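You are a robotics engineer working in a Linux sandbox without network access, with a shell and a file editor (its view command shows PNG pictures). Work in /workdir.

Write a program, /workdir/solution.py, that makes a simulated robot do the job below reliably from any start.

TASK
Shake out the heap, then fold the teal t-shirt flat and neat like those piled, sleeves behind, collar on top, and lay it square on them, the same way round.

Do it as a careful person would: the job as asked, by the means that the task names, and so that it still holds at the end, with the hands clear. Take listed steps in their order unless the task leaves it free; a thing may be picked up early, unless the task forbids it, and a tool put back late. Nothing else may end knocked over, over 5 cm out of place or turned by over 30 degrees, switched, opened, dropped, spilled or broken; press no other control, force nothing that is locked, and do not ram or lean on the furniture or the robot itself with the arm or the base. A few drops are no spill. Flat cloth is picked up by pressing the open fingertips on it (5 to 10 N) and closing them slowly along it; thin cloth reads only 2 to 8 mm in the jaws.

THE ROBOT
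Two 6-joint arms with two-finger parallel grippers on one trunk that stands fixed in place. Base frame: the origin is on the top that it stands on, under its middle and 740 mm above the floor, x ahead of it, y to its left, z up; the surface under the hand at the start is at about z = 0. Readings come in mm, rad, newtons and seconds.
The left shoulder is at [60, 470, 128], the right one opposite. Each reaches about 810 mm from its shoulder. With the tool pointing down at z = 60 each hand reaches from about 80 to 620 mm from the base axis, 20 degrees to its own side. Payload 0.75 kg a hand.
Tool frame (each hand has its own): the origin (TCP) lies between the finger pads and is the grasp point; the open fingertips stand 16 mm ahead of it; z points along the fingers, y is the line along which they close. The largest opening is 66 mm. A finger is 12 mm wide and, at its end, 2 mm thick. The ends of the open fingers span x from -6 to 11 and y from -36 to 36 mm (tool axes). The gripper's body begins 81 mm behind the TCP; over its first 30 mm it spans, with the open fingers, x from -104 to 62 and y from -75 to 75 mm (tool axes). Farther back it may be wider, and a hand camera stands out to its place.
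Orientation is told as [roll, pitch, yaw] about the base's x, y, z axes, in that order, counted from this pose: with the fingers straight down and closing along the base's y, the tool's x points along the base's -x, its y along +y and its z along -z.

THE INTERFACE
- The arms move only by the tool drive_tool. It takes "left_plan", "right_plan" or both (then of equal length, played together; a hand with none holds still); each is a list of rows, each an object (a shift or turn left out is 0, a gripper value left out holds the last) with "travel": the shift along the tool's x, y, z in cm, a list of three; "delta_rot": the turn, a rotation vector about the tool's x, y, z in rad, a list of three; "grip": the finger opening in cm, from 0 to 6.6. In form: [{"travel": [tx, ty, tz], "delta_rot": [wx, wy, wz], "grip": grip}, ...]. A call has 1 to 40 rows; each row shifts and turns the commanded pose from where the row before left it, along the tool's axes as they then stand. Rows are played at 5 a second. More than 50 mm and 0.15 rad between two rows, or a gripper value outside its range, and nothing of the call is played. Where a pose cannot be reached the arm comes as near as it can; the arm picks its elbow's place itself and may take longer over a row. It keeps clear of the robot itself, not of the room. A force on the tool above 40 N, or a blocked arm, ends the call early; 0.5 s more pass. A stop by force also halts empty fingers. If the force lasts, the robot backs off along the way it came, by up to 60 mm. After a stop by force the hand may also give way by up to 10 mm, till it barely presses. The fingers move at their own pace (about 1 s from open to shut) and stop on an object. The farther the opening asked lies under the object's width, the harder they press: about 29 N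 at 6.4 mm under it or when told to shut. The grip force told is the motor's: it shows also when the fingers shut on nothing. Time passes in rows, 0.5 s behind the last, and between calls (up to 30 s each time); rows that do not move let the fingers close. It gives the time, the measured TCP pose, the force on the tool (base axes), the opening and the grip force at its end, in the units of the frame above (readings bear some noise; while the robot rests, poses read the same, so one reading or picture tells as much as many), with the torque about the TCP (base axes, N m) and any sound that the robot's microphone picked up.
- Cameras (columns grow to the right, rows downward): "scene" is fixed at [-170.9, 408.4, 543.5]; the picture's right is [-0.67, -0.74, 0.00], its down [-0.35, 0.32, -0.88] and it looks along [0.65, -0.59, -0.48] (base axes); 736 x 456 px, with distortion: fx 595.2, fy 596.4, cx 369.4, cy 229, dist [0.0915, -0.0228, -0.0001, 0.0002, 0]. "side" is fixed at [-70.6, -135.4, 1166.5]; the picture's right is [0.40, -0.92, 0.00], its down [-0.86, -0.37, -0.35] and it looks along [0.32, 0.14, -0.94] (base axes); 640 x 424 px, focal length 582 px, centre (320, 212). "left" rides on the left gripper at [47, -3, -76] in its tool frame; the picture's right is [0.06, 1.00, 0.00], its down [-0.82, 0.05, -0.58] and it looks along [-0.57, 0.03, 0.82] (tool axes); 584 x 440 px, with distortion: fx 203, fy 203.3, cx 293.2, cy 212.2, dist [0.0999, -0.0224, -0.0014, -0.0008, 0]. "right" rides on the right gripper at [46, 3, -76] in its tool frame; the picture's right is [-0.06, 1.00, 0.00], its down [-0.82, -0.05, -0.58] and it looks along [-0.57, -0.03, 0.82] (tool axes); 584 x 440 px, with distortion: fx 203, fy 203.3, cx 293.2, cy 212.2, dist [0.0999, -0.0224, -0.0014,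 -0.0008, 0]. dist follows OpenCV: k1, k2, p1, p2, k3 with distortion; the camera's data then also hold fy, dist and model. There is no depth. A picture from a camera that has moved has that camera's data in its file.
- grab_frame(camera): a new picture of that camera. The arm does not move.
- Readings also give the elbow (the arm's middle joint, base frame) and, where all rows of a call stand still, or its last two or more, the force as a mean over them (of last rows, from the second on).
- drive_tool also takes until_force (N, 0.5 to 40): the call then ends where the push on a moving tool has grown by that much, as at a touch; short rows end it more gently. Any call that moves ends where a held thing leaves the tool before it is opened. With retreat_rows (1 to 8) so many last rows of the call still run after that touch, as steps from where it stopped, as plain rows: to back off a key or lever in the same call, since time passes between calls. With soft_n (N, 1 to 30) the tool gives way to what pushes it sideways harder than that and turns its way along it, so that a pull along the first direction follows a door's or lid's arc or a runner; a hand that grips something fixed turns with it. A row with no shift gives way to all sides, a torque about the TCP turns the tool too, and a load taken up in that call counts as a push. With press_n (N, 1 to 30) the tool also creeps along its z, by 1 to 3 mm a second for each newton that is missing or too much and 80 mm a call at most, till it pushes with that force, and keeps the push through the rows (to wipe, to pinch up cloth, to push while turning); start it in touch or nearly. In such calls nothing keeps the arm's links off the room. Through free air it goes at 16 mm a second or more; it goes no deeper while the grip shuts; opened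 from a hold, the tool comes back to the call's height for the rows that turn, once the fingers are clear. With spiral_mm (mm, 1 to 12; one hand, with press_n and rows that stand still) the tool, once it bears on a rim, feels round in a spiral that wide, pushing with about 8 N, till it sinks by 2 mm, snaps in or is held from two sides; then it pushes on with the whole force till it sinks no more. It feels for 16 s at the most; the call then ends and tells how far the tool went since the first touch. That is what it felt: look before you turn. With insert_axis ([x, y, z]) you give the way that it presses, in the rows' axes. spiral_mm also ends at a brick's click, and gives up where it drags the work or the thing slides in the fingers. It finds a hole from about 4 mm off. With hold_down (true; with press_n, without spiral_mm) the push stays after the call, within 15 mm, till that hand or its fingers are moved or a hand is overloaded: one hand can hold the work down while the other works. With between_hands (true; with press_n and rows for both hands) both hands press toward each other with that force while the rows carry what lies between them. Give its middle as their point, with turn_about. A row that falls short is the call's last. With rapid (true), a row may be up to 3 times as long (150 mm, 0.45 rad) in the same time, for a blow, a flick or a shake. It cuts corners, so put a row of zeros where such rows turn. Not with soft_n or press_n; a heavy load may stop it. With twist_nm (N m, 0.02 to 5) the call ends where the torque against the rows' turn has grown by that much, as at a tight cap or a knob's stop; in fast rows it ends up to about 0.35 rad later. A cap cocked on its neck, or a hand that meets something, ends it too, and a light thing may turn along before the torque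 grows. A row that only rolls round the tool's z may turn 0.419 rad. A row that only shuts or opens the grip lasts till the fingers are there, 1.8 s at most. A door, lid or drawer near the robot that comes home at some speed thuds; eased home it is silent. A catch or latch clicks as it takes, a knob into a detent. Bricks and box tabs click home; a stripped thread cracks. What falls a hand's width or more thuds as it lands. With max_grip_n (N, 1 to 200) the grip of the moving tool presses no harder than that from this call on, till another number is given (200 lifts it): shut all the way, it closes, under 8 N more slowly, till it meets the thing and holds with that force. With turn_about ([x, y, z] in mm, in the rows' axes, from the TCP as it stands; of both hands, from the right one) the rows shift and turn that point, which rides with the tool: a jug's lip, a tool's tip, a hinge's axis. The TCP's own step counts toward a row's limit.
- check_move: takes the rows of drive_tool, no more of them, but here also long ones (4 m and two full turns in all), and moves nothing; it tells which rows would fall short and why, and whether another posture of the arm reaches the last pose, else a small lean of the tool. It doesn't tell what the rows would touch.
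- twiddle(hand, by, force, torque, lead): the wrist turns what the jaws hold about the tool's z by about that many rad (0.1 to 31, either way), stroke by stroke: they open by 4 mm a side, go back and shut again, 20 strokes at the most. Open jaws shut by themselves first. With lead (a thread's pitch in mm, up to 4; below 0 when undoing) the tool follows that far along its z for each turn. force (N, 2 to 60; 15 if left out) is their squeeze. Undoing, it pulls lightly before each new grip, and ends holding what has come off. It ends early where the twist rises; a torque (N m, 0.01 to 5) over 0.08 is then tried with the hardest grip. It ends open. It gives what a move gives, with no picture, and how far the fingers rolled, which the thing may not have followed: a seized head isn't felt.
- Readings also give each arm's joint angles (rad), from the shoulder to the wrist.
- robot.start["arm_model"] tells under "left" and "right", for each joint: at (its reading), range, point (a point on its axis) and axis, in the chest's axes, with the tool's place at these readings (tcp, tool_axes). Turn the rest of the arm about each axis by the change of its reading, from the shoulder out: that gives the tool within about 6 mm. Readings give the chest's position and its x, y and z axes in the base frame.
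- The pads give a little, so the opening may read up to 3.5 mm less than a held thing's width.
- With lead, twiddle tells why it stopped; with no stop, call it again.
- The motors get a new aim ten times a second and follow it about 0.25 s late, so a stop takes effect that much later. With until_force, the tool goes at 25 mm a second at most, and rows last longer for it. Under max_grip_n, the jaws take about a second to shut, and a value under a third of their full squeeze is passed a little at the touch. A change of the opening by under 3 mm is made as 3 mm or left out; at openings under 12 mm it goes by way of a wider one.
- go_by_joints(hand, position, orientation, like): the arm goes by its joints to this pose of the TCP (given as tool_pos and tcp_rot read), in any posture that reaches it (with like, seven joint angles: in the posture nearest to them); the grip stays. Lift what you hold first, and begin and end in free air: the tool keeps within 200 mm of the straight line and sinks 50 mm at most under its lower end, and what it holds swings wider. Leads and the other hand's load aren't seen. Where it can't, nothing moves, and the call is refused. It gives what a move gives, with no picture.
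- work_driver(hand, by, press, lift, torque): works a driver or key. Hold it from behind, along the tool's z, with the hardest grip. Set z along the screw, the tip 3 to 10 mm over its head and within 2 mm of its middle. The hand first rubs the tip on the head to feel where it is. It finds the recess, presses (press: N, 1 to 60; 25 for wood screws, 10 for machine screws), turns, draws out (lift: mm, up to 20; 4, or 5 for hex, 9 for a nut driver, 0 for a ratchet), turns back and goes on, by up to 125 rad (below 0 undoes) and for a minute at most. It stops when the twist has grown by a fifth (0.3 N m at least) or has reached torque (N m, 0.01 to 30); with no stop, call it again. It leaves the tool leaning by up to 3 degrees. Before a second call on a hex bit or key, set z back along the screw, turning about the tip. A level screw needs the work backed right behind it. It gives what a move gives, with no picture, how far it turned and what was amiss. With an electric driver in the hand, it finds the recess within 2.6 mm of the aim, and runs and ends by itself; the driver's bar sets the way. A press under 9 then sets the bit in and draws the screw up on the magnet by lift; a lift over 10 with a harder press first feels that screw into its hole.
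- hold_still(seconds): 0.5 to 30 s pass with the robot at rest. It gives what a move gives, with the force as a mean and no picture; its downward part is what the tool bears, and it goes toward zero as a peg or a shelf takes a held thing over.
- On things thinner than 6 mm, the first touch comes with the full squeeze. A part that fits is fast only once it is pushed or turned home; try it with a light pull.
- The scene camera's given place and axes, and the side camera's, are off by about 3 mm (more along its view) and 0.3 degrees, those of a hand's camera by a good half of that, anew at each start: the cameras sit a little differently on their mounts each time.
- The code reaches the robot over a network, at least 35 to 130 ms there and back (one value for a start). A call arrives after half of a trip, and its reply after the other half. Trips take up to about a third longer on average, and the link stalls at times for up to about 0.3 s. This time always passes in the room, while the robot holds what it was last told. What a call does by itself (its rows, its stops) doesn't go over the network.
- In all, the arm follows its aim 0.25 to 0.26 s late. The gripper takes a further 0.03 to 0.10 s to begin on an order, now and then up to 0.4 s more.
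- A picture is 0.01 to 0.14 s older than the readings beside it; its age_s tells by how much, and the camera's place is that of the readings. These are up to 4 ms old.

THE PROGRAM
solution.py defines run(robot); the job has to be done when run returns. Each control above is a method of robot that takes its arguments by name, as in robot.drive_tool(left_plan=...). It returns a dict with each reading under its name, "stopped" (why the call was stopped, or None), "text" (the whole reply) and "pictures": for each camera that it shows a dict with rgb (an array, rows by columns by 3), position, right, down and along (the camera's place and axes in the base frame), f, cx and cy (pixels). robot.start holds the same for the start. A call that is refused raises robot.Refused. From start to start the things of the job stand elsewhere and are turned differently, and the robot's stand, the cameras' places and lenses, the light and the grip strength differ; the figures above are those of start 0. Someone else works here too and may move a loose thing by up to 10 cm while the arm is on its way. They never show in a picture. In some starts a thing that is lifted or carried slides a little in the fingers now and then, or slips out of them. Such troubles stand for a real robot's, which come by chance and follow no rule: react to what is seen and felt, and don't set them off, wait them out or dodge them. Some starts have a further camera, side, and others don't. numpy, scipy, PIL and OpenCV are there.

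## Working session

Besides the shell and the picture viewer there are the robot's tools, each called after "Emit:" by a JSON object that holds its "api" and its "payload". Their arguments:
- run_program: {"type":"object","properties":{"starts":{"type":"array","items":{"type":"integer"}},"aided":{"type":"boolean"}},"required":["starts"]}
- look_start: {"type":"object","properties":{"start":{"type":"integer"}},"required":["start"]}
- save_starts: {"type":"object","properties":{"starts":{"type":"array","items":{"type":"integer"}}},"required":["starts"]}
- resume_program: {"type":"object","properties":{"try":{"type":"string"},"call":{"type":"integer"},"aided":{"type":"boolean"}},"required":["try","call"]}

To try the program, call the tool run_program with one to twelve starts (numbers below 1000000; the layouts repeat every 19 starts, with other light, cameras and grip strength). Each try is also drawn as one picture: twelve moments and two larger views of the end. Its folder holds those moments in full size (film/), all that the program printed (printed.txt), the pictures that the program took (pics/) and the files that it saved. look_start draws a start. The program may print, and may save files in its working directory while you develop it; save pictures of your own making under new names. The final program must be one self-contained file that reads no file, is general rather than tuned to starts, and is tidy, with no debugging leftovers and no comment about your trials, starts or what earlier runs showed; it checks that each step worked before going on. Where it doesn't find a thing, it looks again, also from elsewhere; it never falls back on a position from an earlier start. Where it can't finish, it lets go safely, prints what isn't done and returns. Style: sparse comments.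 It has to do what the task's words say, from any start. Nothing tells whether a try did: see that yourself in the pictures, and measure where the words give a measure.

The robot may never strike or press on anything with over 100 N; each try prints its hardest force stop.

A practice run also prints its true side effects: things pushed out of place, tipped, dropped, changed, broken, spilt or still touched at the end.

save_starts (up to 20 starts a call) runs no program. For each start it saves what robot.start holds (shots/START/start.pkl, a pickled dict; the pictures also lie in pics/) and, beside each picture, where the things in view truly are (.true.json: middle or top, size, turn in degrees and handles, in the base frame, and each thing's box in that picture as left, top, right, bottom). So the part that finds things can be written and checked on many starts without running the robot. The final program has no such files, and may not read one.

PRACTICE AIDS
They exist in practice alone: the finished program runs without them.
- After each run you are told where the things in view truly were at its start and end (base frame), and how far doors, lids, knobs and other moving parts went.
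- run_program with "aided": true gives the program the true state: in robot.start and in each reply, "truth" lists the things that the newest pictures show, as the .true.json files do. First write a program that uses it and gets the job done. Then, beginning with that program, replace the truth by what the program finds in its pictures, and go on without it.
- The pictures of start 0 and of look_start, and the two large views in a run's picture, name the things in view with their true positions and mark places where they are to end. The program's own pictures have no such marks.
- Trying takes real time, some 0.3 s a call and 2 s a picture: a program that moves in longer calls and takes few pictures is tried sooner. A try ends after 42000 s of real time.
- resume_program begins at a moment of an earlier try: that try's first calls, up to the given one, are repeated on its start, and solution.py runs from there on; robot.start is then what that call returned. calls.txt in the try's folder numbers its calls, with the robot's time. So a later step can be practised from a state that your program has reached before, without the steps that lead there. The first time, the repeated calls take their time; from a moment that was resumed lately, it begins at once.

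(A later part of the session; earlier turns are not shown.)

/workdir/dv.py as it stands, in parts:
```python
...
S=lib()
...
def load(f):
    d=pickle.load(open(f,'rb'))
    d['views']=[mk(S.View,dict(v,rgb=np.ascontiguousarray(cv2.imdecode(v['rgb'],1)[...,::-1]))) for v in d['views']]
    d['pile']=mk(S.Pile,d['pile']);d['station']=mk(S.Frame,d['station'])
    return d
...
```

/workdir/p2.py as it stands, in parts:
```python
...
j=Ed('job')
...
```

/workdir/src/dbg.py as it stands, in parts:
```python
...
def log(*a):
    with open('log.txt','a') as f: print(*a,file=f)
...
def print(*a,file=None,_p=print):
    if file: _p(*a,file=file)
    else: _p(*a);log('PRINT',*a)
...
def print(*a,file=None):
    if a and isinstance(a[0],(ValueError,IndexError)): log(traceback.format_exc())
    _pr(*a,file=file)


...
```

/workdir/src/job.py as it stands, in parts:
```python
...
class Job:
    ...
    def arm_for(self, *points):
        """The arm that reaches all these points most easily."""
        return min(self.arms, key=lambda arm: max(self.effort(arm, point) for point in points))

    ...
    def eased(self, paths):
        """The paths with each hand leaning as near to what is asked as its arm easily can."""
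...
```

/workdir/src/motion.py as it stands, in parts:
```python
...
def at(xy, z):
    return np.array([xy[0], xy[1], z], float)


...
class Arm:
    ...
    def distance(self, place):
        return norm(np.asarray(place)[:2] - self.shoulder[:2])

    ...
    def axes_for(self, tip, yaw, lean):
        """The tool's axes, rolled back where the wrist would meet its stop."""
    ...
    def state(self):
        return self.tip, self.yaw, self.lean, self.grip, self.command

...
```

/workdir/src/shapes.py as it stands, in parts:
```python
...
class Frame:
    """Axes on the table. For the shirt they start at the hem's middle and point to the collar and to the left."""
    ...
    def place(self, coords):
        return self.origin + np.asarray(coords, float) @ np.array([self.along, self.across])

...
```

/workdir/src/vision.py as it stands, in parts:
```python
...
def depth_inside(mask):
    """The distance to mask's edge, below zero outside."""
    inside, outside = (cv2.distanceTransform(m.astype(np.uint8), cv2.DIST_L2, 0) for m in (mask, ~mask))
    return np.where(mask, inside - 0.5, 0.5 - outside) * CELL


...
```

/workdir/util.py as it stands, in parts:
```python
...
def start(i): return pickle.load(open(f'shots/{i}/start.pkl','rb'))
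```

View /workdir/v/a.png

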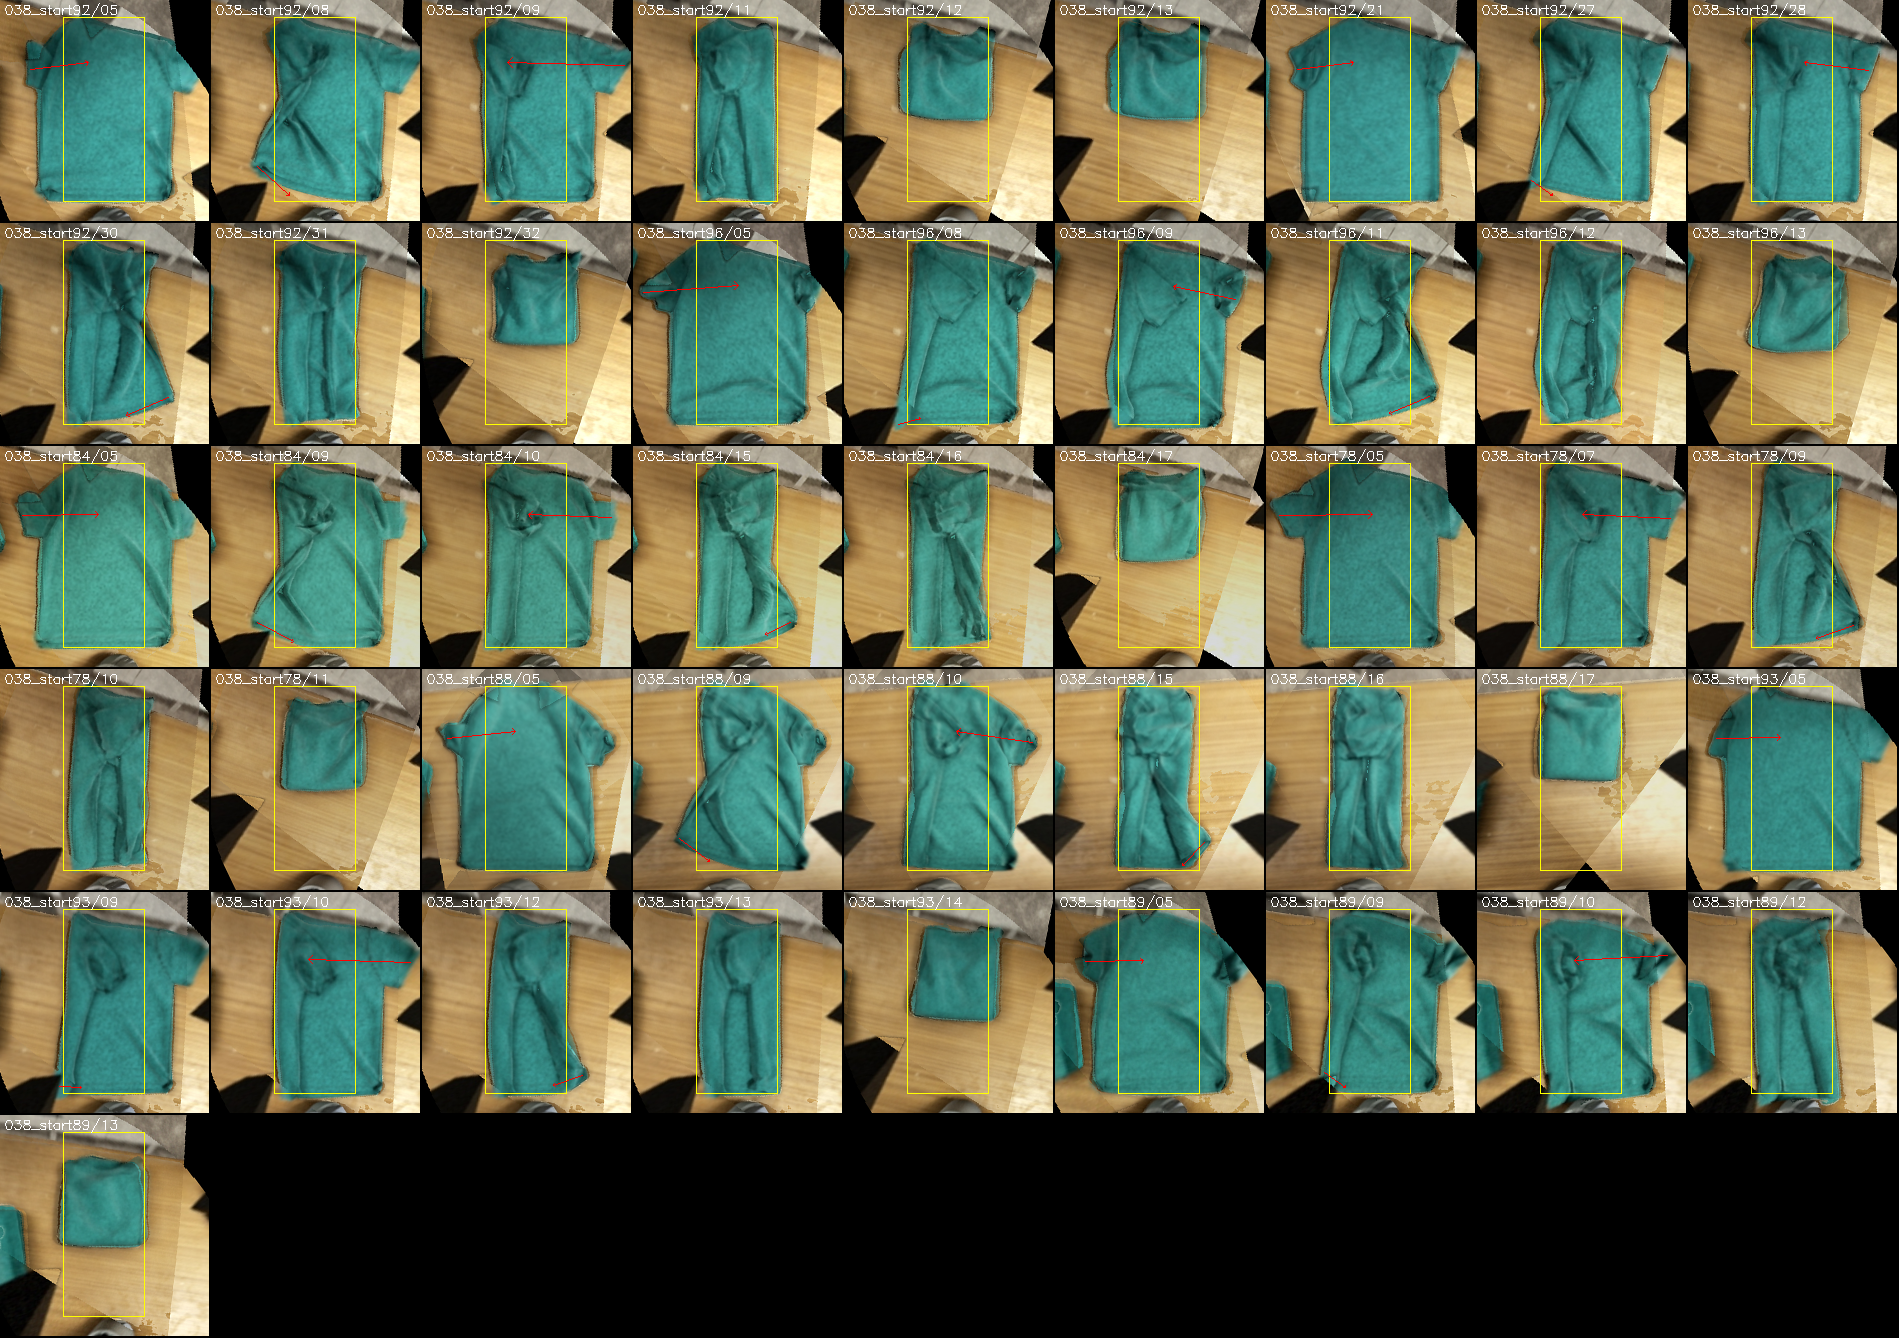

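```bash
cd /workdir && grep -n "fold_half\|packet_frame\|SETBACK\|PRINT\|stack\|dump" runs/038_start92/log.txt | head -40; awk '/> stack call/{f=1} f{print; n++} n>40{exit}' runs/038_start92/log.txt | cut -c1-220
```

```text
19:  dump 1 close calls 33
22:  dump 2 survey calls 33
27:  dump 3 look calls 37
60:  dump 4 look calls 67
87:  dump 5 look calls 87
111:  dump 6 hold calls 98
116:  dump 7 hold calls 102
124:  dump 8 look calls 108
144:  dump 9 look calls 122
170:  dump 10 hold calls 137
178:  dump 11 look calls 143
187:> both_can_stack call 143 [Frame([ 230.1 -108.8],-30.4)]
188:< both_can_stack True
189:> fold_half call 143 [Frame([ 66.3 -12.6],-30.4), 208.20]
220:< fold_half Frame([ 236.  -105.1],-29.2)
221:> stack call 158 [Frame([ 236.  -105.1],-29.2), True]
222:> packet_frame call 158 [Frame([ 236.  -105.1],-29.2)]
226:  dump 12 look calls 162
227:  SETBACK packet_frame the folded shirt is not square or not of the pile's size
228:PRINT the folded shirt is not square or not of the pile's size
235:  dump 13 look calls 167
264:  dump 14 look calls 193
301:  dump 15 look calls 227
331:  dump 16 look calls 254
358:  dump 17 look calls 278
384:  dump 18 look calls 297
412:  dump 19 look calls 322
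439:  dump 20 look calls 342
470:  dump 21 look calls 365
493:  dump 22 hold calls 375
498:  dump 23 hold calls 379
503:  dump 24 hold calls 383
508:  dump 25 hold calls 387
513:  dump 26 hold calls 391
521:  dump 27 look calls 397
543:  dump 28 look calls 413
569:  dump 29 hold calls 428
577:  dump 30 look calls 434
599:  dump 31 look calls 450
606:> both_can_stack call 450 [Frame([ 229.5 -113.3],-26.6)]
> stack call 158 [Frame([ 236.  -105.1],-29.2), True]
> packet_frame call 158 [Frame([ 236.  -105.1],-29.2)]
> observe call 158 [[ 332.1 -158.6], 12.00]
  go 159 t226 real 1391  | l [231.  75. 360.] e [-1. -1. -2.] F [  6. -11.   9.] o 66.0 | r [ 200. -309.  360.] e [-2. -1. -3.] F [ 2. -0. -6.] o 66.0
< observe Sight(43012,white 0)
  dump 12 look calls 162
  SETBACK packet_frame the folded shirt is not square or not of the pile's size
PRINT the folded shirt is not square or not of the pile's size
> recover call 162 []
  reg 128(2,1.0) 67(4,0.4)
  go 163 t228 real 1394  | l [231.  75. 360.] e [-1. -1. -3.] F [  5. -11.   7.] o 66.0 | r [ 200. -309.  360.] e [-2. -1. -2.] F [-1. -1. -7.] o 66.0
> observe call 163 []
  go 164 t229 real 1395  | l [230.  75. 360.] e [-0.  0. -3.] F [  6. -12.   8.] o 66.0 | r [ 199. -309.  360.] e [-1. -0. -2.] F [-0. -2. -6.] o 66.0
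< observe Sight(44272,white 0)
  dump 13 look calls 167
> spread call 167 []
< plan_grasps [{left:{yaw:-1.44, lean:[ 0.  -0.3], grip:45.00}, right:{yaw:1.71, lean:[-0.   0.3], grip:45.00}}, 8.41]
> pinch call 167 [{left:G([310.1 -35.8],-172,sp -0.7), right:G([ 341.1 -265.5],-172,sp -0.7)}]
< plan_grasps [{left:{yaw:-1.44, lean:[ 0.  -0.3], grip:45.00}, right:{yaw:1.71, lean:[-0.   0.3], grip:45.00}}, 8.41]
  reg 142(2,0.8) 65(4,1.5)
  go 168 t232 real 1399  | l [310. -36. 135.] e [-2.  5.  0.] F [-8. 13. -2.] o 45.0 | r [ 341. -265.  135.] e [-2.  1.  0.] F [-6. -4.  1.] o 44.8
  reg 20(2,1.3) 13(1,1.3)
  go 172 t234 real 1403  | l [310. -36.  40.] e [1. 0. 7.] F [ 2. -3.  4.] o 45.0 | r [ 341. -265.   40.] e [1. 4. 4.] F [1. 0. 5.] o 44.8
  go 173 t235 real 1413  | l [310. -36.  -4.] e [-0.  0.  7.] F [ 1. -1.  5.] o 45.0 | r [ 341. -265.    3.] e [1. 2. 5.] F [-0.  1.  6.] o 44.8
  go 174 t236 real 1423  | l [310. -36. -10.] e [-0. -0. 12.] F [-2.  4. 12.] o 45.2 | r [ 341. -265.    1.] e [2. 2. 5.] F [ 1. -0.  6.] o 44.8
  go 175 t237 real 1434  | r [ 341. -265.   -1.] e [3. 2. 6.] F [ 0.  0. 10.] o 44.8
  go 176 t243 real 1535  | l [310. -36. -10.] e [-10.  -5.  12.] F [-4.  3. 12.] o 0.6 | r [ 341. -265.   -1.] e [6. 2. 7.] F [ 4.  1. 10.] o 6.2
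  go 177 t245 real 1558  | l [310. -36.  60.] e [ -3.   6. -15.] F [ 1. -1. -8.] o 45.4
  go 178 t246 real 1570  | l [311. -44.  40.] e [-1.  6.  1.] F [-7. 13.  0.] o 45.4
  go 179 t247 real 1589  | l [311. -44.  -4.] e [ 2. -5.  7.] F [-1.  3.  6.] o 45.4
  go 180 t248 real 1602  | l [311. -44. -10.] e [ 3. -7. 12.] F [-2.  4. 10.] o 45.4
  go 181 t248 real 1615  | l [311. -44. -14.] e [ 3. -9. 16.] F [-3.  4. 12.] o 45.4
  go 182 t251 real 1655  | l [311. -44. -14.] e [ -5. -12.  16.] F [-6.  7. 10.] o 2.2
  go 183 t254 real 1695  | l [316.   9. 440.] e [ -1.  -8. -11.] F [ 0. -2. -4.] o 2.0 | r [ 212. -219.  440.] e [-2. -4. -1.] F [ -2.  -3. -11.] o 4.0
  go 184 t255 real 1708  | l [326.  31. 440.] e [ -9. -15.  -9.] F [-0. -8. -3.] o 2.0 | r [ 201. -241.  440.] e [ 0.  2. -1.] F [ 5. 11. 10.] o 4.0
  go 185 t257 real 1731  | l [322.  21. 440.] e [ -1. -10.  -6.] F [ 10. -16.  14.] o 2.0 | r [ 206. -231.  440.] e [-3. -2. -5.] F [ 0. -1. -9.] o 4.0
  go 186 t259 real 1758  | l [453. -83. 405.] e [-12.  -9.  -2.] F [-12.  14. -10.] o 1.8 | r [ 311. -322.  405.] e [-3. -2.  1.] F [0. 2. 6.] o 4.0
  go 187 t260 real 1778  | l [453. -83. 405.] e [-11.  -9.  -2.] F [-12.  12.  -8.] o 1.8 | r [ 311. -322.  405.] e [-2. -2.  1.] F [3. 1. 5.] o 4.0
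  go 188 t265 real 1829  | l [191.  73.  70.] e [-0. -8.  6.] F [ 1. -3.  6.] o 1.8 | r [  49. -166.   70.] e [ 2. -2.  4.] F [0. 2. 5.] o 4.0
  go 189 t266 real 1845  | l [191.  73. 160.] e [ 1. -4. -8.] F [ 0. -1. -5.] o 45.2 | r [  49. -166.  160.] e [ 3. -6. -5.] F [-1.  3. -6.] o 44.6
> observe call 189 []
```

```bash
cd /workdir && for s in 76 85 87 90; do echo == $s; awk '/< find_pile|^pile /{if(/^pile/)print} /> both_can_stack/{b=1} /< packet_frame/{f=1} /> review/{f=0} f{print}' runs/038_start$s/log.txt | grep -v "reg \|plan_grasps\|view_closely\|dump" | cut -c1-170 | head -32; done
```

```text
== 76
pile Pile([509.9 253. ],-20.9,223x191x36,fl [548.7 237.4]) station Frame([65.2  6.7],-13.5) (array([ 0.6, -0.2,  0.2, -1.6,  1.3,  3.2]), array([ 5.7, -0.7,  0.4])) (arra
< packet_frame Frame([262.7 -34. ],-16.1)
> find_pile call 176 [3 views, [548.7 237.4]]
  go 177 t240 real 1384  | l [467. 411. 290.] e [-3.  4. -5.] F [-12.  -2.  -8.] o 65.8
  go 180 t243 real 1387  | l [390. 195. 290.] e [ 1. -1. -2.] F [ -8.  10. -10.] o 65.8
< find_pile 4 views
> pinch call 182 [{left:G([284.8 -40.3],-16,sp -0.8)}]
  go 183 t248 real 1392  | l [285. -40. 135.] e [ 2.  3. -2.] F [-9. 22. -5.] o 65.8 | r [ 290. -410.  300.] e [-1.  1.  3.] F [2. 1. 3.] o 65.8
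  go 186 t250 real 1394  | l [285. -40.  40.] e [ 3. -0.  3.] F [ 1. -3.  5.] o 65.8
  go 187 t251 real 1404  | l [285. -40.  -6.] e [ 4. -4. 12.] F [  4. -12.  16.] o 65.5
  go 188 t254 real 1458  | l [285. -40.  -6.] e [11. -2. 12.] F [  7. -13.  14.] o 7.3
  go 189 t257 real 1503  | l [388. -70. 290.] e [ -1.  -4. -23.] F [ 10. -18.   4.] o 6.5
  go 190 t262 real 1557  | l [366. 307. 294.] e [ 1. -1. -6.] F [11. -7.  6.] o 6.2
  go 193 t266 real 1623  | l [582. 227.  50.] e [-5. -2.  2.] F [-21.  10.   3.] o 6.5
  go 194 t273 real 1712  | l [610. 217. 160.] e [ -1.  -3. -23.] F [ 7. -3. -4.] o 26.8
> smooth call 194 [[-20, -65, -80]]
  go 195 t276 real 1720  | l [492. 261. 140.] e [ -0.  -0. -10.] F [ 18. -10.   2.] o 11.7
  go 196 t278 real 1732  | l [492. 261.  42.] e [ 1. -2.  8.] F [ 3. -1. 12.] o 12.0
  go 197 t281 real 1785  | l [492. 261. 140.] e [ -3.  -1. -16.] F [ 1. -1. -8.] o 66.0
  go 198 t282 real 1786  | l [450. 276. 140.] e [ 1. -0. -8.] F [16. -8.  1.] o 11.7
  go 199 t284 real 1791  | l [450. 276.  42.] e [ 1. -1.  3.] F [2. 0. 5.] o 11.7
  go 200 t285 real 1802  | l [450. 276.  39.] e [ 2. -1.  4.] F [2. 0. 8.] o 12.0
  go 201 t288 real 1839  | l [450. 276. 140.] e [ -3.  -1. -13.] F [ 2.  0. -6.] o 65.8
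  go 202 t290 real 1840  | l [436. 282. 140.] e [ 1. -1. -8.] F [14. -6.  0.] o 12.0
  go 203 t291 real 1844  | l [436. 282.  42.] e [ 1. -2.  3.] F [ 3. -1.  5.] o 12.0
  go 204 t292 real 1853  | l [436. 282.  39.] e [ 1. -2.  4.] F [ 2. -2.  9.] o 12.0
  go 205 t296 real 1888  | l [436. 282. 140.] e [ -3.  -1. -13.] F [ 1. -0. -7.] o 66.0
< packet_frame Frame([270.4 -34.2],-13.2)
> find_pile call 485 [3 views, [549.7 238.1]]
  go 486 t671 real 3904  | l [468. 412. 290.] e [-3.  5.  3.] F [-12.  -1.  -9.] o 65.5
  go 489 t674 real 3908  | l [391. 196. 290.] e [-0. -1.  3.] F [ -9.  11. -10.] o 65.5
< find_pile 4 views
== 85
pile Pile([ 48.  227.9],54.8,223x185x36,fl [ 72.  262.6]) station Frame([118.3 -77.7],3.2) (array([ 0.1, -0.1, -0.1,  0.2, -1. ,  4.4]), array([-9.3,  3.2, -0.5])) (array
< packet_frame Frame([302.9 -69.8],7.9)
> find_pile call 214 [3 views, [ 72.  262.6]]
  go 215 t319 real 1870  | l [127. 292. 290.] e [-2. -1.  4.] F [ 3. -6.  6.] o 65.9
  go 218 t323 real 1873  | l [ 24. 283. 290.] e [-2.  5. -2.] F [ 2.  4. -7.] o 65.9
< find_pile 4 views
> pinch call 220 [{left:G([325.6 -66.7],8,sp 1.1)}]
  go 221 t329 real 1879  | l [326. -67. 135.] e [ 1. -4. -2.] F [-11.  22.  -6.] o 65.9 | r [ 290. -410.  300.] e [ 2. -4. -1.] F [6. 2. 4.] o 65.9
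  go 224 t331 real 1883  | l [326. -67.  40.] e [ 0. -2.  1.] F [-9. 17. -0.] o 65.9
  go 225 t332 real 1893  | l [326. -67.  -5.] e [ 3. -3. 11.] F [0. 0. 7.] o 65.9
  go 226 t333 real 1904  | l [326. -67.  -8.] e [ 4. -4. 13.] F [-1.  3. 10.] o 65.8
  go 227 t336 real 1961  | l [326. -67.  -9.] e [12. -0. 13.] F [ 10. -15.  12.] o 5.4
  go 228 t339 real 2000  | l [432. -52. 290.] e [ -0.  -6. -23.] F [ 12. -18.   4.] o 5.1
  go 229 t345 real 2051  | l [-41.  92. 296.] e [ 1.  1. -2.] F [ 3. 10. -8.] o 5.0
  go 232 t350 real 2104  | l [ 91. 279.  52.] e [ 2. -4.  3.] F [ 1. -1.  6.] o 5.0
  go 233 t352 real 2129  | l [109. 304. 162.] e [-1. -0. -4.] F [-1. -1. -5.] o 27.8
> smooth call 233 [[-20, -65, -80]]
  go 234 t355 real 2134  | l [ 37. 211. 140.] e [ 3.  3. -0.] F [ 2.  7. -4.] o 11.8
  go 235 t357 real 2145  | l [ 37. 211.  44.] e [ 2. -5.  8.] F [ 2.  1. 18.] o 12.2
  go 236 t360 real 2209  | l [ 37. 211. 140.] e [ 3.  3. -6.] F [ 0. -0. -6.] o 65.8
  go 237 t361 real 2210  | l [ 11. 175. 140.] e [ 2.  3. -0.] F [ 2.  9. -3.] o 12.2
  go 238 t363 real 2218  | l [ 11. 175.  44.] e [ 2. -3.  5.] F [-1. -2.  5.] o 12.2
  go 239 t364 real 2228  | l [ 11. 175.  41.] e [ 2. -4.  5.] F [-1. -1.  8.] o 12.2
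  go 240 t367 real 2281  | l [ 11. 175. 140.] e [ 0.  4. -7.] F [ 1. -1. -6.] o 65.9
  go 241 t369 real 2283  | l [  2. 162. 140.] e [ 0.  5. -3.] F [ 1.  8. -2.] o 11.8
  go 242 t371 real 2287  | l [  2. 162.  44.] e [ 2. -1.  4.] F [-1. -2.  5.] o 11.8
  go 243 t371 real 2294  | l [  2. 162.  41.] e [ 2. -2.  4.] F [-0. -2.  6.] o 11.8
  go 244 t372 real 2304  | l [  2. 162.  38.] e [ 2. -2.  5.] F [-0.  1. 12.] o 11.7
  go 245 t375 real 2347  | l [  2. 162. 140.] e [ 5.  4. -8.] F [-0. -0. -7.] o 65.9
< packet_frame Frame([323.9 -58.7],3.6)
> find_pile call 494 [3 views, [ 72.1 262.5]]
  go 495 t744 real 4468  | l [127. 292. 290.] e [ 0. -1.  1.] F [ 4. -6.  7.] o 65.9
== 87
pile Pile([362.6 379.9],19.9,220x184x36,fl [401.8 395.2]) station Frame([83.  -4.8],0.7) (array([ 0.9,  0.5, -0.9, -1.5,  2.4,  1.2]), array([-3.4, -2.7, -0.1])) (array([
< packet_frame Frame([284.1   3.4],-1.9)
> find_pile call 176 [2 views, [401.8 395.2]]
  go 177 t274 real 1597  | l [279. 489. 290.] e [-1.  3.  3.] F [ 1. -2.  4.] o 65.8
  go 179 t277 real 1601  | l [355. 322. 290.] e [-2.  1.  1.] F [-8.  6. -9.] o 65.8
< find_pile 2 views
> pinch call 180 [{left:G([307.1   2.7],-2,sp -0.5)}]
  go 181 t282 real 1605  | l [307.   3. 135.] e [2. 0. 1.] F [-6. 14. -3.] o 65.8 | r [ 290. -410.  300.] e [ 1.  2. -2.] F [8. 4. 5.] o 65.5
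  go 183 t284 real 1607  | l [307.   3.  40.] e [ 3. -1.  4.] F [ 2. -2.  5.] o 65.8
  go 184 t285 real 1618  | l [307.   3.  -4.] e [ 3. -2. 12.] F [ 2. -5. 13.] o 65.8
  go 185 t288 real 1681  | l [307.   3.  -4.] e [ 6. -1. 11.] F [ 3. -6. 12.] o 8.3
  go 186 t292 real 1725  | l [414.  -1. 290.] e [ -1.  -3. -19.] F [ 7. -8. -1.] o 7.8
  go 187 t296 real 1778  | l [214. 326. 298.] e [-2. -3.  1.] F [ 4. -6.  5.] o 7.8
  go 189 t300 real 1843  | l [429. 406.  54.] e [-4. -4.  3.] F [-14.   0.   2.] o 7.5
  go 190 t302 real 1864  | l [458. 416. 164.] e [ -1.  -1. -10.] F [ 1. -0. -6.] o 27.6
> smooth call 190 [[-20, -65, -80]]
  go 191 t306 real 1866  | l [342. 374. 140.] e [-0. -1. -0.] F [10. -3.  2.] o 11.7
  go 192 t307 real 1877  | l [342. 374.  46.] e [ 2. -2.  9.] F [ 0. -0. 11.] o 11.4
  go 193 t311 real 1941  | l [342. 374. 140.] e [-4. -2. -5.] F [-0. -2. -6.] o 65.8
  go 194 t312 real 1945  | l [300. 358. 140.] e [ 1. -2.  1.] F [ 9. -5. -0.] o 11.7
  go 195 t314 real 1952  | l [300. 358.  46.] e [ 1. -2.  6.] F [ 1. -1.  6.] o 11.7
  go 196 t315 real 1963  | l [300. 358.  43.] e [ 1. -2.  6.] F [ 2. -1.  8.] o 11.7
  go 197 t319 real 2019  | l [300. 358. 140.] e [-3. -0. -4.] F [ 1.  1. -7.] o 66.0
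  go 198 t320 real 2021  | l [286. 353. 140.] e [ 1. -1.  0.] F [ 9. -4.  0.] o 11.7
  go 199 t322 real 2026  | l [286. 353.  46.] e [ 1. -2.  5.] F [-0.  1.  5.] o 11.7
  go 200 t322 real 2035  | l [286. 353.  43.] e [ 1. -2.  5.] F [ 2. -0.  6.] o 11.7
  go 201 t323 real 2042  | l [286. 353.  40.] e [ 1. -2.  6.] F [1. 1. 9.] o 12.0
  go 202 t327 real 2085  | l [286. 353. 140.] e [-4.  1. -5.] F [ 2.  1. -6.] o 65.8
== 90
pile Pile([349.5 369.4],-17.2,224x187x34,fl [390.5 359. ]) station Frame([ 82.3 -29.7],-1.3) (array([-0.2,  0.2, -0.1,  0.5,  3.8,  1.8]), array([14.6,  1.6,  0.7])) (arr
< packet_frame Frame([290.  -43.8],-0.5)
> find_pile call 176 [3 views, [390.5 359. ]]
  go 177 t243 real 1453  | l [279. 465. 290.] e [-0.  3. -0.] F [ 4. -1.  5.] o 65.8
  go 180 t246 real 1456  | l [336. 292. 290.] e [-2.  1. -2.] F [-7.  6. -8.] o 65.8
< find_pile 4 views
> pinch call 182 [{left:G([313. -44.],-1,sp -1.1)}]
  go 183 t253 real 1462  | l [313. -44. 135.] e [ 3. -0.  0.] F [-5. 10. -1.] o 65.8 | r [ 290. -410.  300.] e [ 1. -1. -1.] F [7. 3. 5.] o 65.8
  go 186 t255 real 1466  | l [313. -44.  40.] e [ 2. -2.  0.] F [-10.  20.  -2.] o 65.8
  go 187 t256 real 1480  | l [313. -44.  -6.] e [ 3. -4. 13.] F [  5. -13.  15.] o 65.5
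  go 188 t260 real 1565  | l [313. -44.  -6.] e [ 4. -4. 11.] F [-5. 10.  9.] o 4.7
  go 189 t263 real 1617  | l [420. -45. 290.] e [ -1.  -3. -20.] F [  8. -14.   2.] o 4.4
  go 190 t268 real 1687  | l [201. 414. 295.] e [ 0.  0. -2.] F [ 4. -4.  5.] o 4.2
  go 193 t273 real 1761  | l [421. 348.  51.] e [-3. -2.  1.] F [-14.   4.   4.] o 4.4
  go 194 t279 real 1828  | l [450. 339. 161.] e [ -2.  -3. -12.] F [ 2. -1. -7.] o 28.3
> smooth call 194 [[-20, -65, -80]]
  go 195 t283 real 1830  | l [330. 375. 140.] e [-0. -0. -3.] F [11. -2.  2.] o 12.2
  go 196 t284 real 1842  | l [330. 375.  43.] e [ 3. -2.  8.] F [-3.  2. 22.] o 12.5
  go 197 t288 real 1914  | l [330. 375. 140.] e [-2.  1. -8.] F [ 2. -0. -7.] o 65.5
  go 198 t289 real 1916  | l [287. 388. 140.] e [ 0. -1. -3.] F [ 9. -2.  2.] o 11.7
  go 199 t291 real 1923  | l [287. 388.  43.] e [ 1. -1.  3.] F [-0.  1. 13.] o 12.0
  go 200 t294 real 1971  | l [287. 388. 140.] e [-4. -1. -7.] F [ 0. -1. -6.] o 66.0
  go 201 t296 real 1972  | l [273. 392. 140.] e [ 0. -2. -2.] F [ 9. -3.  0.] o 12.5
  go 202 t297 real 1975  | l [273. 392.  43.] e [-0. -2.  2.] F [1. 1. 9.] o 12.5
  go 203 t301 real 2016  | l [273. 392. 140.] e [-4. -1. -7.] F [ 1. -0. -6.] o 66.0
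< packet_frame Frame([273.7 -43.6],3.2)
> find_pile call 498 [3 views, [390.5 359.1]]
  go 499 t732 real 4396  | l [278. 465. 290.] e [-0.  3.  1.] F [ 1. -1.  3.] o 65.8
  go 502 t736 real 4399  | l [336. 292. 290.] e [-1.  1. -1.] F [-7.  5. -8.] o 65.8
< find_pile 4 views
> pinch call 504 [{left:G([296.6 -42.3],3,sp -1.2)}]
  go 505 t742 real 4405  | l [297. -42. 135.] e [-1. -0.  0.] F [-2.  6.  1.] o 65.8 | r [ 290. -410.  300.] e [-3. -1. -3.] F [5. 1. 5.] o 66.0
```

```bash
cd /workdir && ls runs | tail -75 | tr '\n' ' '; K=1 python fi.py 0.8 8 '034_start*' '035_start*' '036_start*' | cut -c1-100
```

```text
018_start15 018_start3 018_start4 018_start5 018_start6 018_start9 019_start4 020_start4 021_start0 021_start1 021_start10 021_start12 021_start13 021_start15 021_start16 021_start2 021_start3 021_start4 021_start5 021_start7 022_start10 023_start4 024_start38 024_start39 024_start41 024_start42 024_start43 024_start44 024_start45 024_start47 024_start48 024_start51 024_start53 024_start55 025_start38 026_start38 027_start38 028_start38 029_start38 030_start38 031_start38 032_start38 033_start38 034_start38 035_start57 035_start58 035_start59 035_start60 035_start61 035_start62 035_start63 035_start67 035_start69 035_start70 035_start72 035_start75 036_start77 036_start79 036_start81 036_start82 036_start83 036_start86 037_start82 038_start76 038_start78 038_start80 038_start84 038_start85 038_start87 038_start88 038_start89 038_start90 038_start92 038_start93 038_start96 035 60 c20 f-3 l16 r33 median f-13 l14 r24 fl 25 -6 z57 a0.86 [[260.0, -68.0], [79.0, 216.0], [229.0
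035 61 c2 f4 l3 r11 median f1 l-3 r3 fl 20 -14 z70 a0.83 [[-98.0, -105.0], [-54.0, 106.0], [-87.0, -
035 70 c23 f-8 l10 r9 median f-11 l4 r2 fl 22 3 z73 a0.96 [[149.0, -198.0], [112.0, 145.0], [21.0, -
035 72 c-2 f8 l2 r-2 median f2 l-1 r-9 fl 18 -3 z72 a0.96 [[-127.0, 145.0], [-97.0, -94.0], [-44.0, 
035 75 c12 f-12 l14 r4 median f-15 l9 r-4 fl 27 11 z74 a0.98 [[114.0, -204.0], [133.0, 110.0], [-11.
036 81 c-1 f11 l-3 r13 median f9 l-8 r3 fl -4 -3 z77 a0.87 [[20.0, -190.0], [130.0, 24.0], [-55.0, -
035 58 c11 f-7 l10 r29 median f-18 l6 r17 fl 13 6 z65 a0.99 [[255.0, -126.0], [180.0, 203.0], [260.0
035 59 c15 f-6 l5 r7 median f-16 l-4 r2 fl 14 -7 z67 a0.97 [[236.0, -121.0], [104.0, 180.0], [165.0,
035 62 c14 f-7 l15 r9 median f-14 l-2 r4 fl 18 -0 z67 a0.84 [[23.0, -200.0], [133.0, 21.0], [-55.0, 
035 69 c15 f-19 l10 r1 median f-20 l5 r-0 fl 18 -0 z66 a0.97 [[86.0, -146.0], [98.0, 83.0], [36.0, -
036 82 c11 f4 l20 r7 median f-1 l5 r-2 fl 12 10 z70 a0.93 [[226.0, -79.0], [22.0, 164.0], [121.0, -1
036 83 c-8 f22 l-0 r3 median f12 l-8 r-1 fl -3 -7 z70 a0.87 [[249.0, -51.0], [9.0, 189.0], [167.0, -
```

View /workdir/v/a.png

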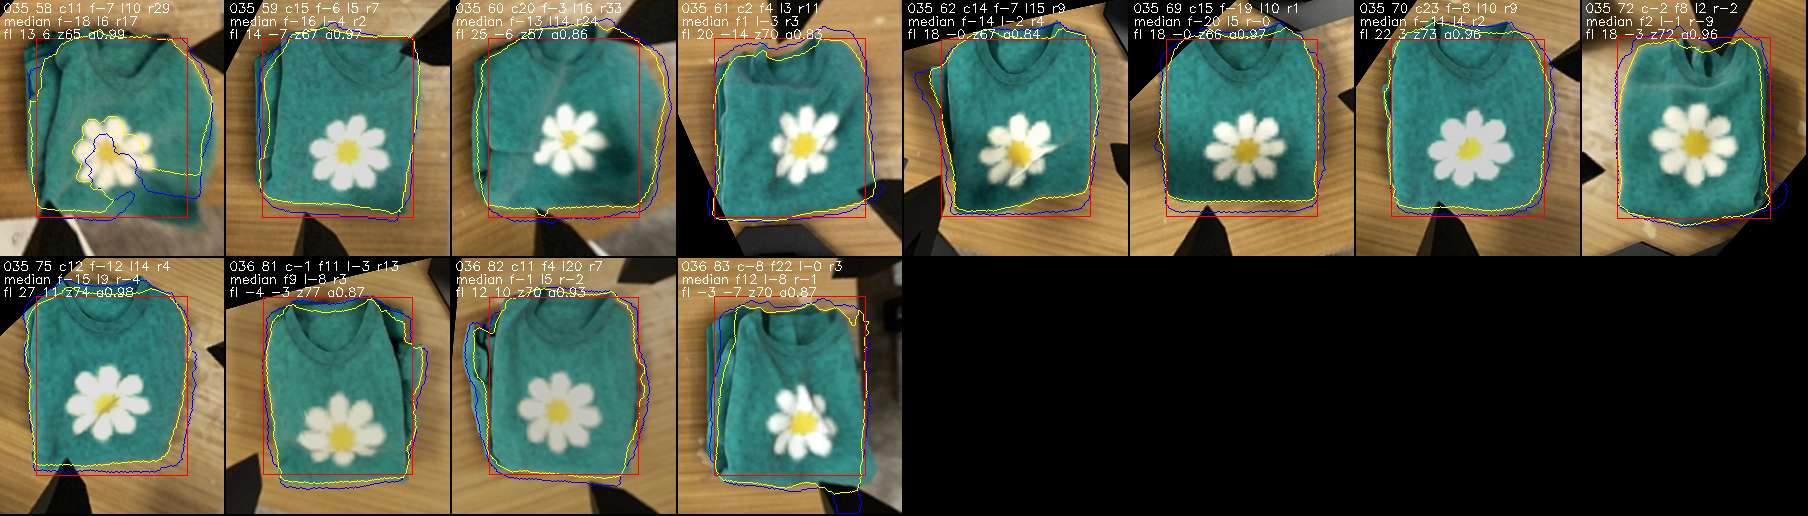

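```bash
cd /workdir && cat dv.py; cat fake4.py; cat > ln.py <<'E'
from dv import *
import re
def nums(t): return [float(x) for x in re.findall(r'-?\d+\.?\d*',t)]
s0=pickle.load(open('shots/0/start.pkl','rb'))
class R: start=s0;Refused=Exception
for r in sys.argv[1:]:
    st=pickle.load(open(f'runs/{r}/state.pkl','rb'));j=S.Job(R())
    j.pile=object.__new__(S.Pile);j.pile.__dict__.update(st['pile']);j.table=S.depth_inside(st['table'])
    L=open(f'runs/{r}/log.txt').read();n=nums(re.search(r'< (packet_frame|fold_half) Frame(.*)',L)[2]);packet=S.Frame(n[:2],np.radians(n[2]))
    aim, spot = j.aim(), packet.place((23, 0))
    path = [dict(tip=S.at(aim.place((s, 0)), j.pile.height + z), lean=-lean * aim.along)
                for s, z, lean in ((-266, 260, 0), (-266, 185, 0), (-221, 175, 0), (-161, 140, 0.1), (-106, 90, 0.3),
                                   (-61, 40, 0.6), (-36, 16, 0.6))]
    arm = j.arm_for(spot, path[-1]["tip"], aim.place((-180, 0)))
    arm.yaw=aim.angle-np.pi/2;arm.tip=path[0]['tip'];arm.lean=S.UPRIGHT
    p=j.eased({arm:path})[arm]
    print(r,arm.name,'dist %.0f'%arm.distance(path[-1]['tip']),[ (arm.axes_for(s['tip'],arm.yaw,s['lean'])[:2,2]@np.array([aim.along,aim.across]).T).round(2).tolist() for s in p[-3:]])
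E
python ln.py 038_start76 036_start83 038_start85 038_start87 038_start90 038_start80 035_start72 035_start67 2>&1 | tail -12
```

```text
"""dump viewer helpers"""
import pickle,glob,sys,os,importlib.util
import numpy as np,cv2
def lib():
    src=''.join(open(f'/workdir/src/{n}.py').read() for n in ('motion','vision','shapes','job'))
    import types
    m=types.ModuleType('S');exec(compile(src,'S','exec'),m.__dict__);return m
S=lib()
def mk(cls,d):
    if not d: return None
    o=object.__new__(cls);o.__dict__.update(d);return o
def load(f):
    d=pickle.load(open(f,'rb'))
    d['views']=[mk(S.View,dict(v,rgb=np.ascontiguousarray(cv2.imdecode(v['rgb'],1)[...,::-1]))) for v in d['views']]
    d['pile']=mk(S.Pile,d['pile']);d['station']=mk(S.Frame,d['station'])
    return d
def mosaic(views,h,slant=1.3):
    acc=np.zeros(S.MAP_X.shape+(3,));w=np.zeros(S.MAP_X.shape)
    for v in views:
        p=v.plan(h,slant).astype(float)
        k=(p.max(-1)>0)*(0.02+(S.is_teal(p)|v.is_wood(p))*1.0)*(v.focal[0]/v.position[2])**2
        acc+=p*k[...,None];w+=k
    return (acc/np.maximum(w,1e-9)[...,None]).astype(np.uint8)
class Canvas:
    def __init__(s,img,box=(-150,650,-480,480),z=1.0):
        s.z=z;(u0,v0),(u1,v1)=S.cells([(box[1],box[3]),(box[0],box[2])]).astype(int)
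        u0,v0=max(u0,0),max(v0,0);s.o=np.array([u0,v0])
        s.im=cv2.resize(np.ascontiguousarray(img[v0:v1,u0:u1]),None,fx=z,fy=z,interpolation=cv2.INTER_CUBIC);s.sl=(slice(v0,v1),slice(u0,u1))
    def px(s,p): return np.round((S.cells(np.asarray(p)[...,:2])-s.o+.5)*s.z-.5).astype(np.int32)
    def line(s,p,c,closed=True): cv2.polylines(s.im,[s.px(p)],closed,c,1)
    def dot(s,p,c,r=3): cv2.circle(s.im,tuple(int(a) for a in s.px(p)),r,c,-1)
    def mask(s,m,c):
        m=cv2.resize(m[s.sl].astype(np.uint8),s.im.shape[1::-1],interpolation=cv2.INTER_NEAREST)
        cv2.drawContours(s.im,cv2.findContours(m,cv2.RETR_LIST,cv2.CHAIN_APPROX_NONE)[0],-1,c,1)
    def text(s,t,row=0): cv2.putText(s.im,t,(4,14+14*row),0,.45,(255,255,0),1)
def sheet(ims,cols,out='/workdir/v/a.png'):
    h=max(i.shape[0] for i in ims);w=max(i.shape[1] for i in ims)
    ims=[np.pad(i,((0,h-i.shape[0]+2),(0,w-i.shape[1]+2),(0,0))) for i in ims]
    while len(ims)%cols: ims.append(ims[0]*0)
    cv2.imwrite(out,np.vstack([np.hstack(ims[i:i+cols]) for i in range(0,len(ims),cols)])[...,::-1])
def draw(f,z=1.0,box=(-150,650,-480,480),fit=False):
    d=load(f);h=d['height'];c=Canvas(mosaic(d['views'],h),box,z)
    if 'close' not in f:
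        s=S.Sight(d['views'],h,d['pile']);c.mask(s.cloth,(255,0,255))
        if fit and len(s.points):
            m=s.points.mean(0);c=Canvas(mosaic(d['views'],h),(m[0]-fit,m[0]+fit,m[1]-fit,m[1]+fit),z);c.mask(s.cloth,(255,0,255))
    st=os.path.dirname(f)+'/state.pkl'
    if os.path.exists(st) and not fit: c.mask(pickle.load(open(st,'rb'))['table'],(0,0,255))
    if d['pile']: c.line(d['pile'].corners()[[0,2,6,4]],(255,0,0))
    if d['station'] and 'survey' in f: c.line(d['station'].place(S.SHIRT_OUTLINE),(255,255,255))
    c.text(f.split('runs/')[-1][:-4]);return c.im
if __name__=='__main__':
    cols=int(sys.argv[1]);z=float(sys.argv[2]);fit=int(sys.argv[3])
    fs=[f for a in sys.argv[4:] for f in sorted(glob.glob('/workdir/runs/'+a+'*.pkl')) if 'state' not in f]
    sheet([draw(f,z,fit=fit) for f in fs],cols)
from fake import *
import re
np.set_printoptions(precision=1,suppress=True)
Fake.Refused=KeyError
for r in [f for a in sys.argv[1:] for f in sorted(glob.glob('runs/'+a))]:
    last=None
    for l in open(r+'/log.txt'):
        if l.startswith('  dump') and ' look ' in l: last=int(l.split()[1])
        if l.startswith(('< fold_half','> fold_sides','< strip_frame')):
            n=[float(x) for x in re.findall(r'-?\d+\.?\d*',l.split('Frame')[1])];p=S.Frame(n[:2],np.radians(n[2]))
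            j=job_from(f'{r}/{last:02d}_look.pkl');j.observe=lambda *a:j.sight;j.find_pile=lambda *a:0;j.refolds=1
            for a,(e,m) in zip(j.arms,pickle.load(open(r+'/state.pkl','rb'))['arms']): a.errors=e;a.adopt(a.true_tip(),a.reading[1])
            try:
                if 'fold_half' in l:
                    b=j.both_can_stack(p);j.stack(p,b);print(r,'stack ok',b)
                    j.let_go(j.arms);d=load(sorted(glob.glob(r+'/*final.pkl'))[-1]);j.view_closely=lambda c:d['views'];j.eyes.look=lambda *a:[];j.pile.flower_area=6200
                    print(j.faults());j.take_off()
                elif 'strip' in l: j.fold_half(p,215);print(r,'half ok')
                else:
                    for side in(1,-1): j.fold_hem(p,side);j.fold_sleeve(p,side)
                    print(r,'sides ok')
            except S.Setback as e: print(r,e,[x.name+':'+str(x.lineno) for x in traceback.extract_tb(e.__traceback__)][0:4])
038_start76 left dist 575 [[-0.21, -0.01], [-0.07, -0.03], [0.02, -0.03]]
036_start83 left dist 542 [[-0.3, -0.0], [-0.28, 0.09], [-0.19, 0.11]]
038_start85 left dist 193 [[-0.3, 0.0], [-0.56, 0.0], [-0.56, 0.0]]
038_start87 left dist 378 [[-0.3, -0.0], [-0.56, -0.0], [-0.56, -0.0]]
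038_start90 left dist 382 [[-0.3, -0.0], [-0.56, -0.0], [-0.56, -0.0]]
038_start80 right dist 165 [[-0.3, 0.0], [-0.3, 0.02], [-0.0, 0.03]]
035_start72 left dist 214 [[-0.3, 0.0], [-0.44, 0.05], [-0.18, 0.16]]
Traceback (most recent call last):
  File "/workdir/ln.py", line 9, in <module>
    L=open(f'runs/{r}/log.txt').read();n=nums(re.search(r'< (packet_frame|fold_half) Frame(.*)',L)[2]);packet=S.Frame(n[:2],np.radians(n[2]))
                                              ~~~~~~~~~~~~~~~~~~~~~~~~~~~~~~~~~~~~~~~~~~~~~~~~~~~~^^^
TypeError: 'NoneType' object is not subscriptable
```

```bash
cd /workdir && python rs.py 0.6 10 038_start92:13 038_start85:18 038_start84:18 038_start87:15 038_start90:15 038_start76:15
```

```text
(no output)
```

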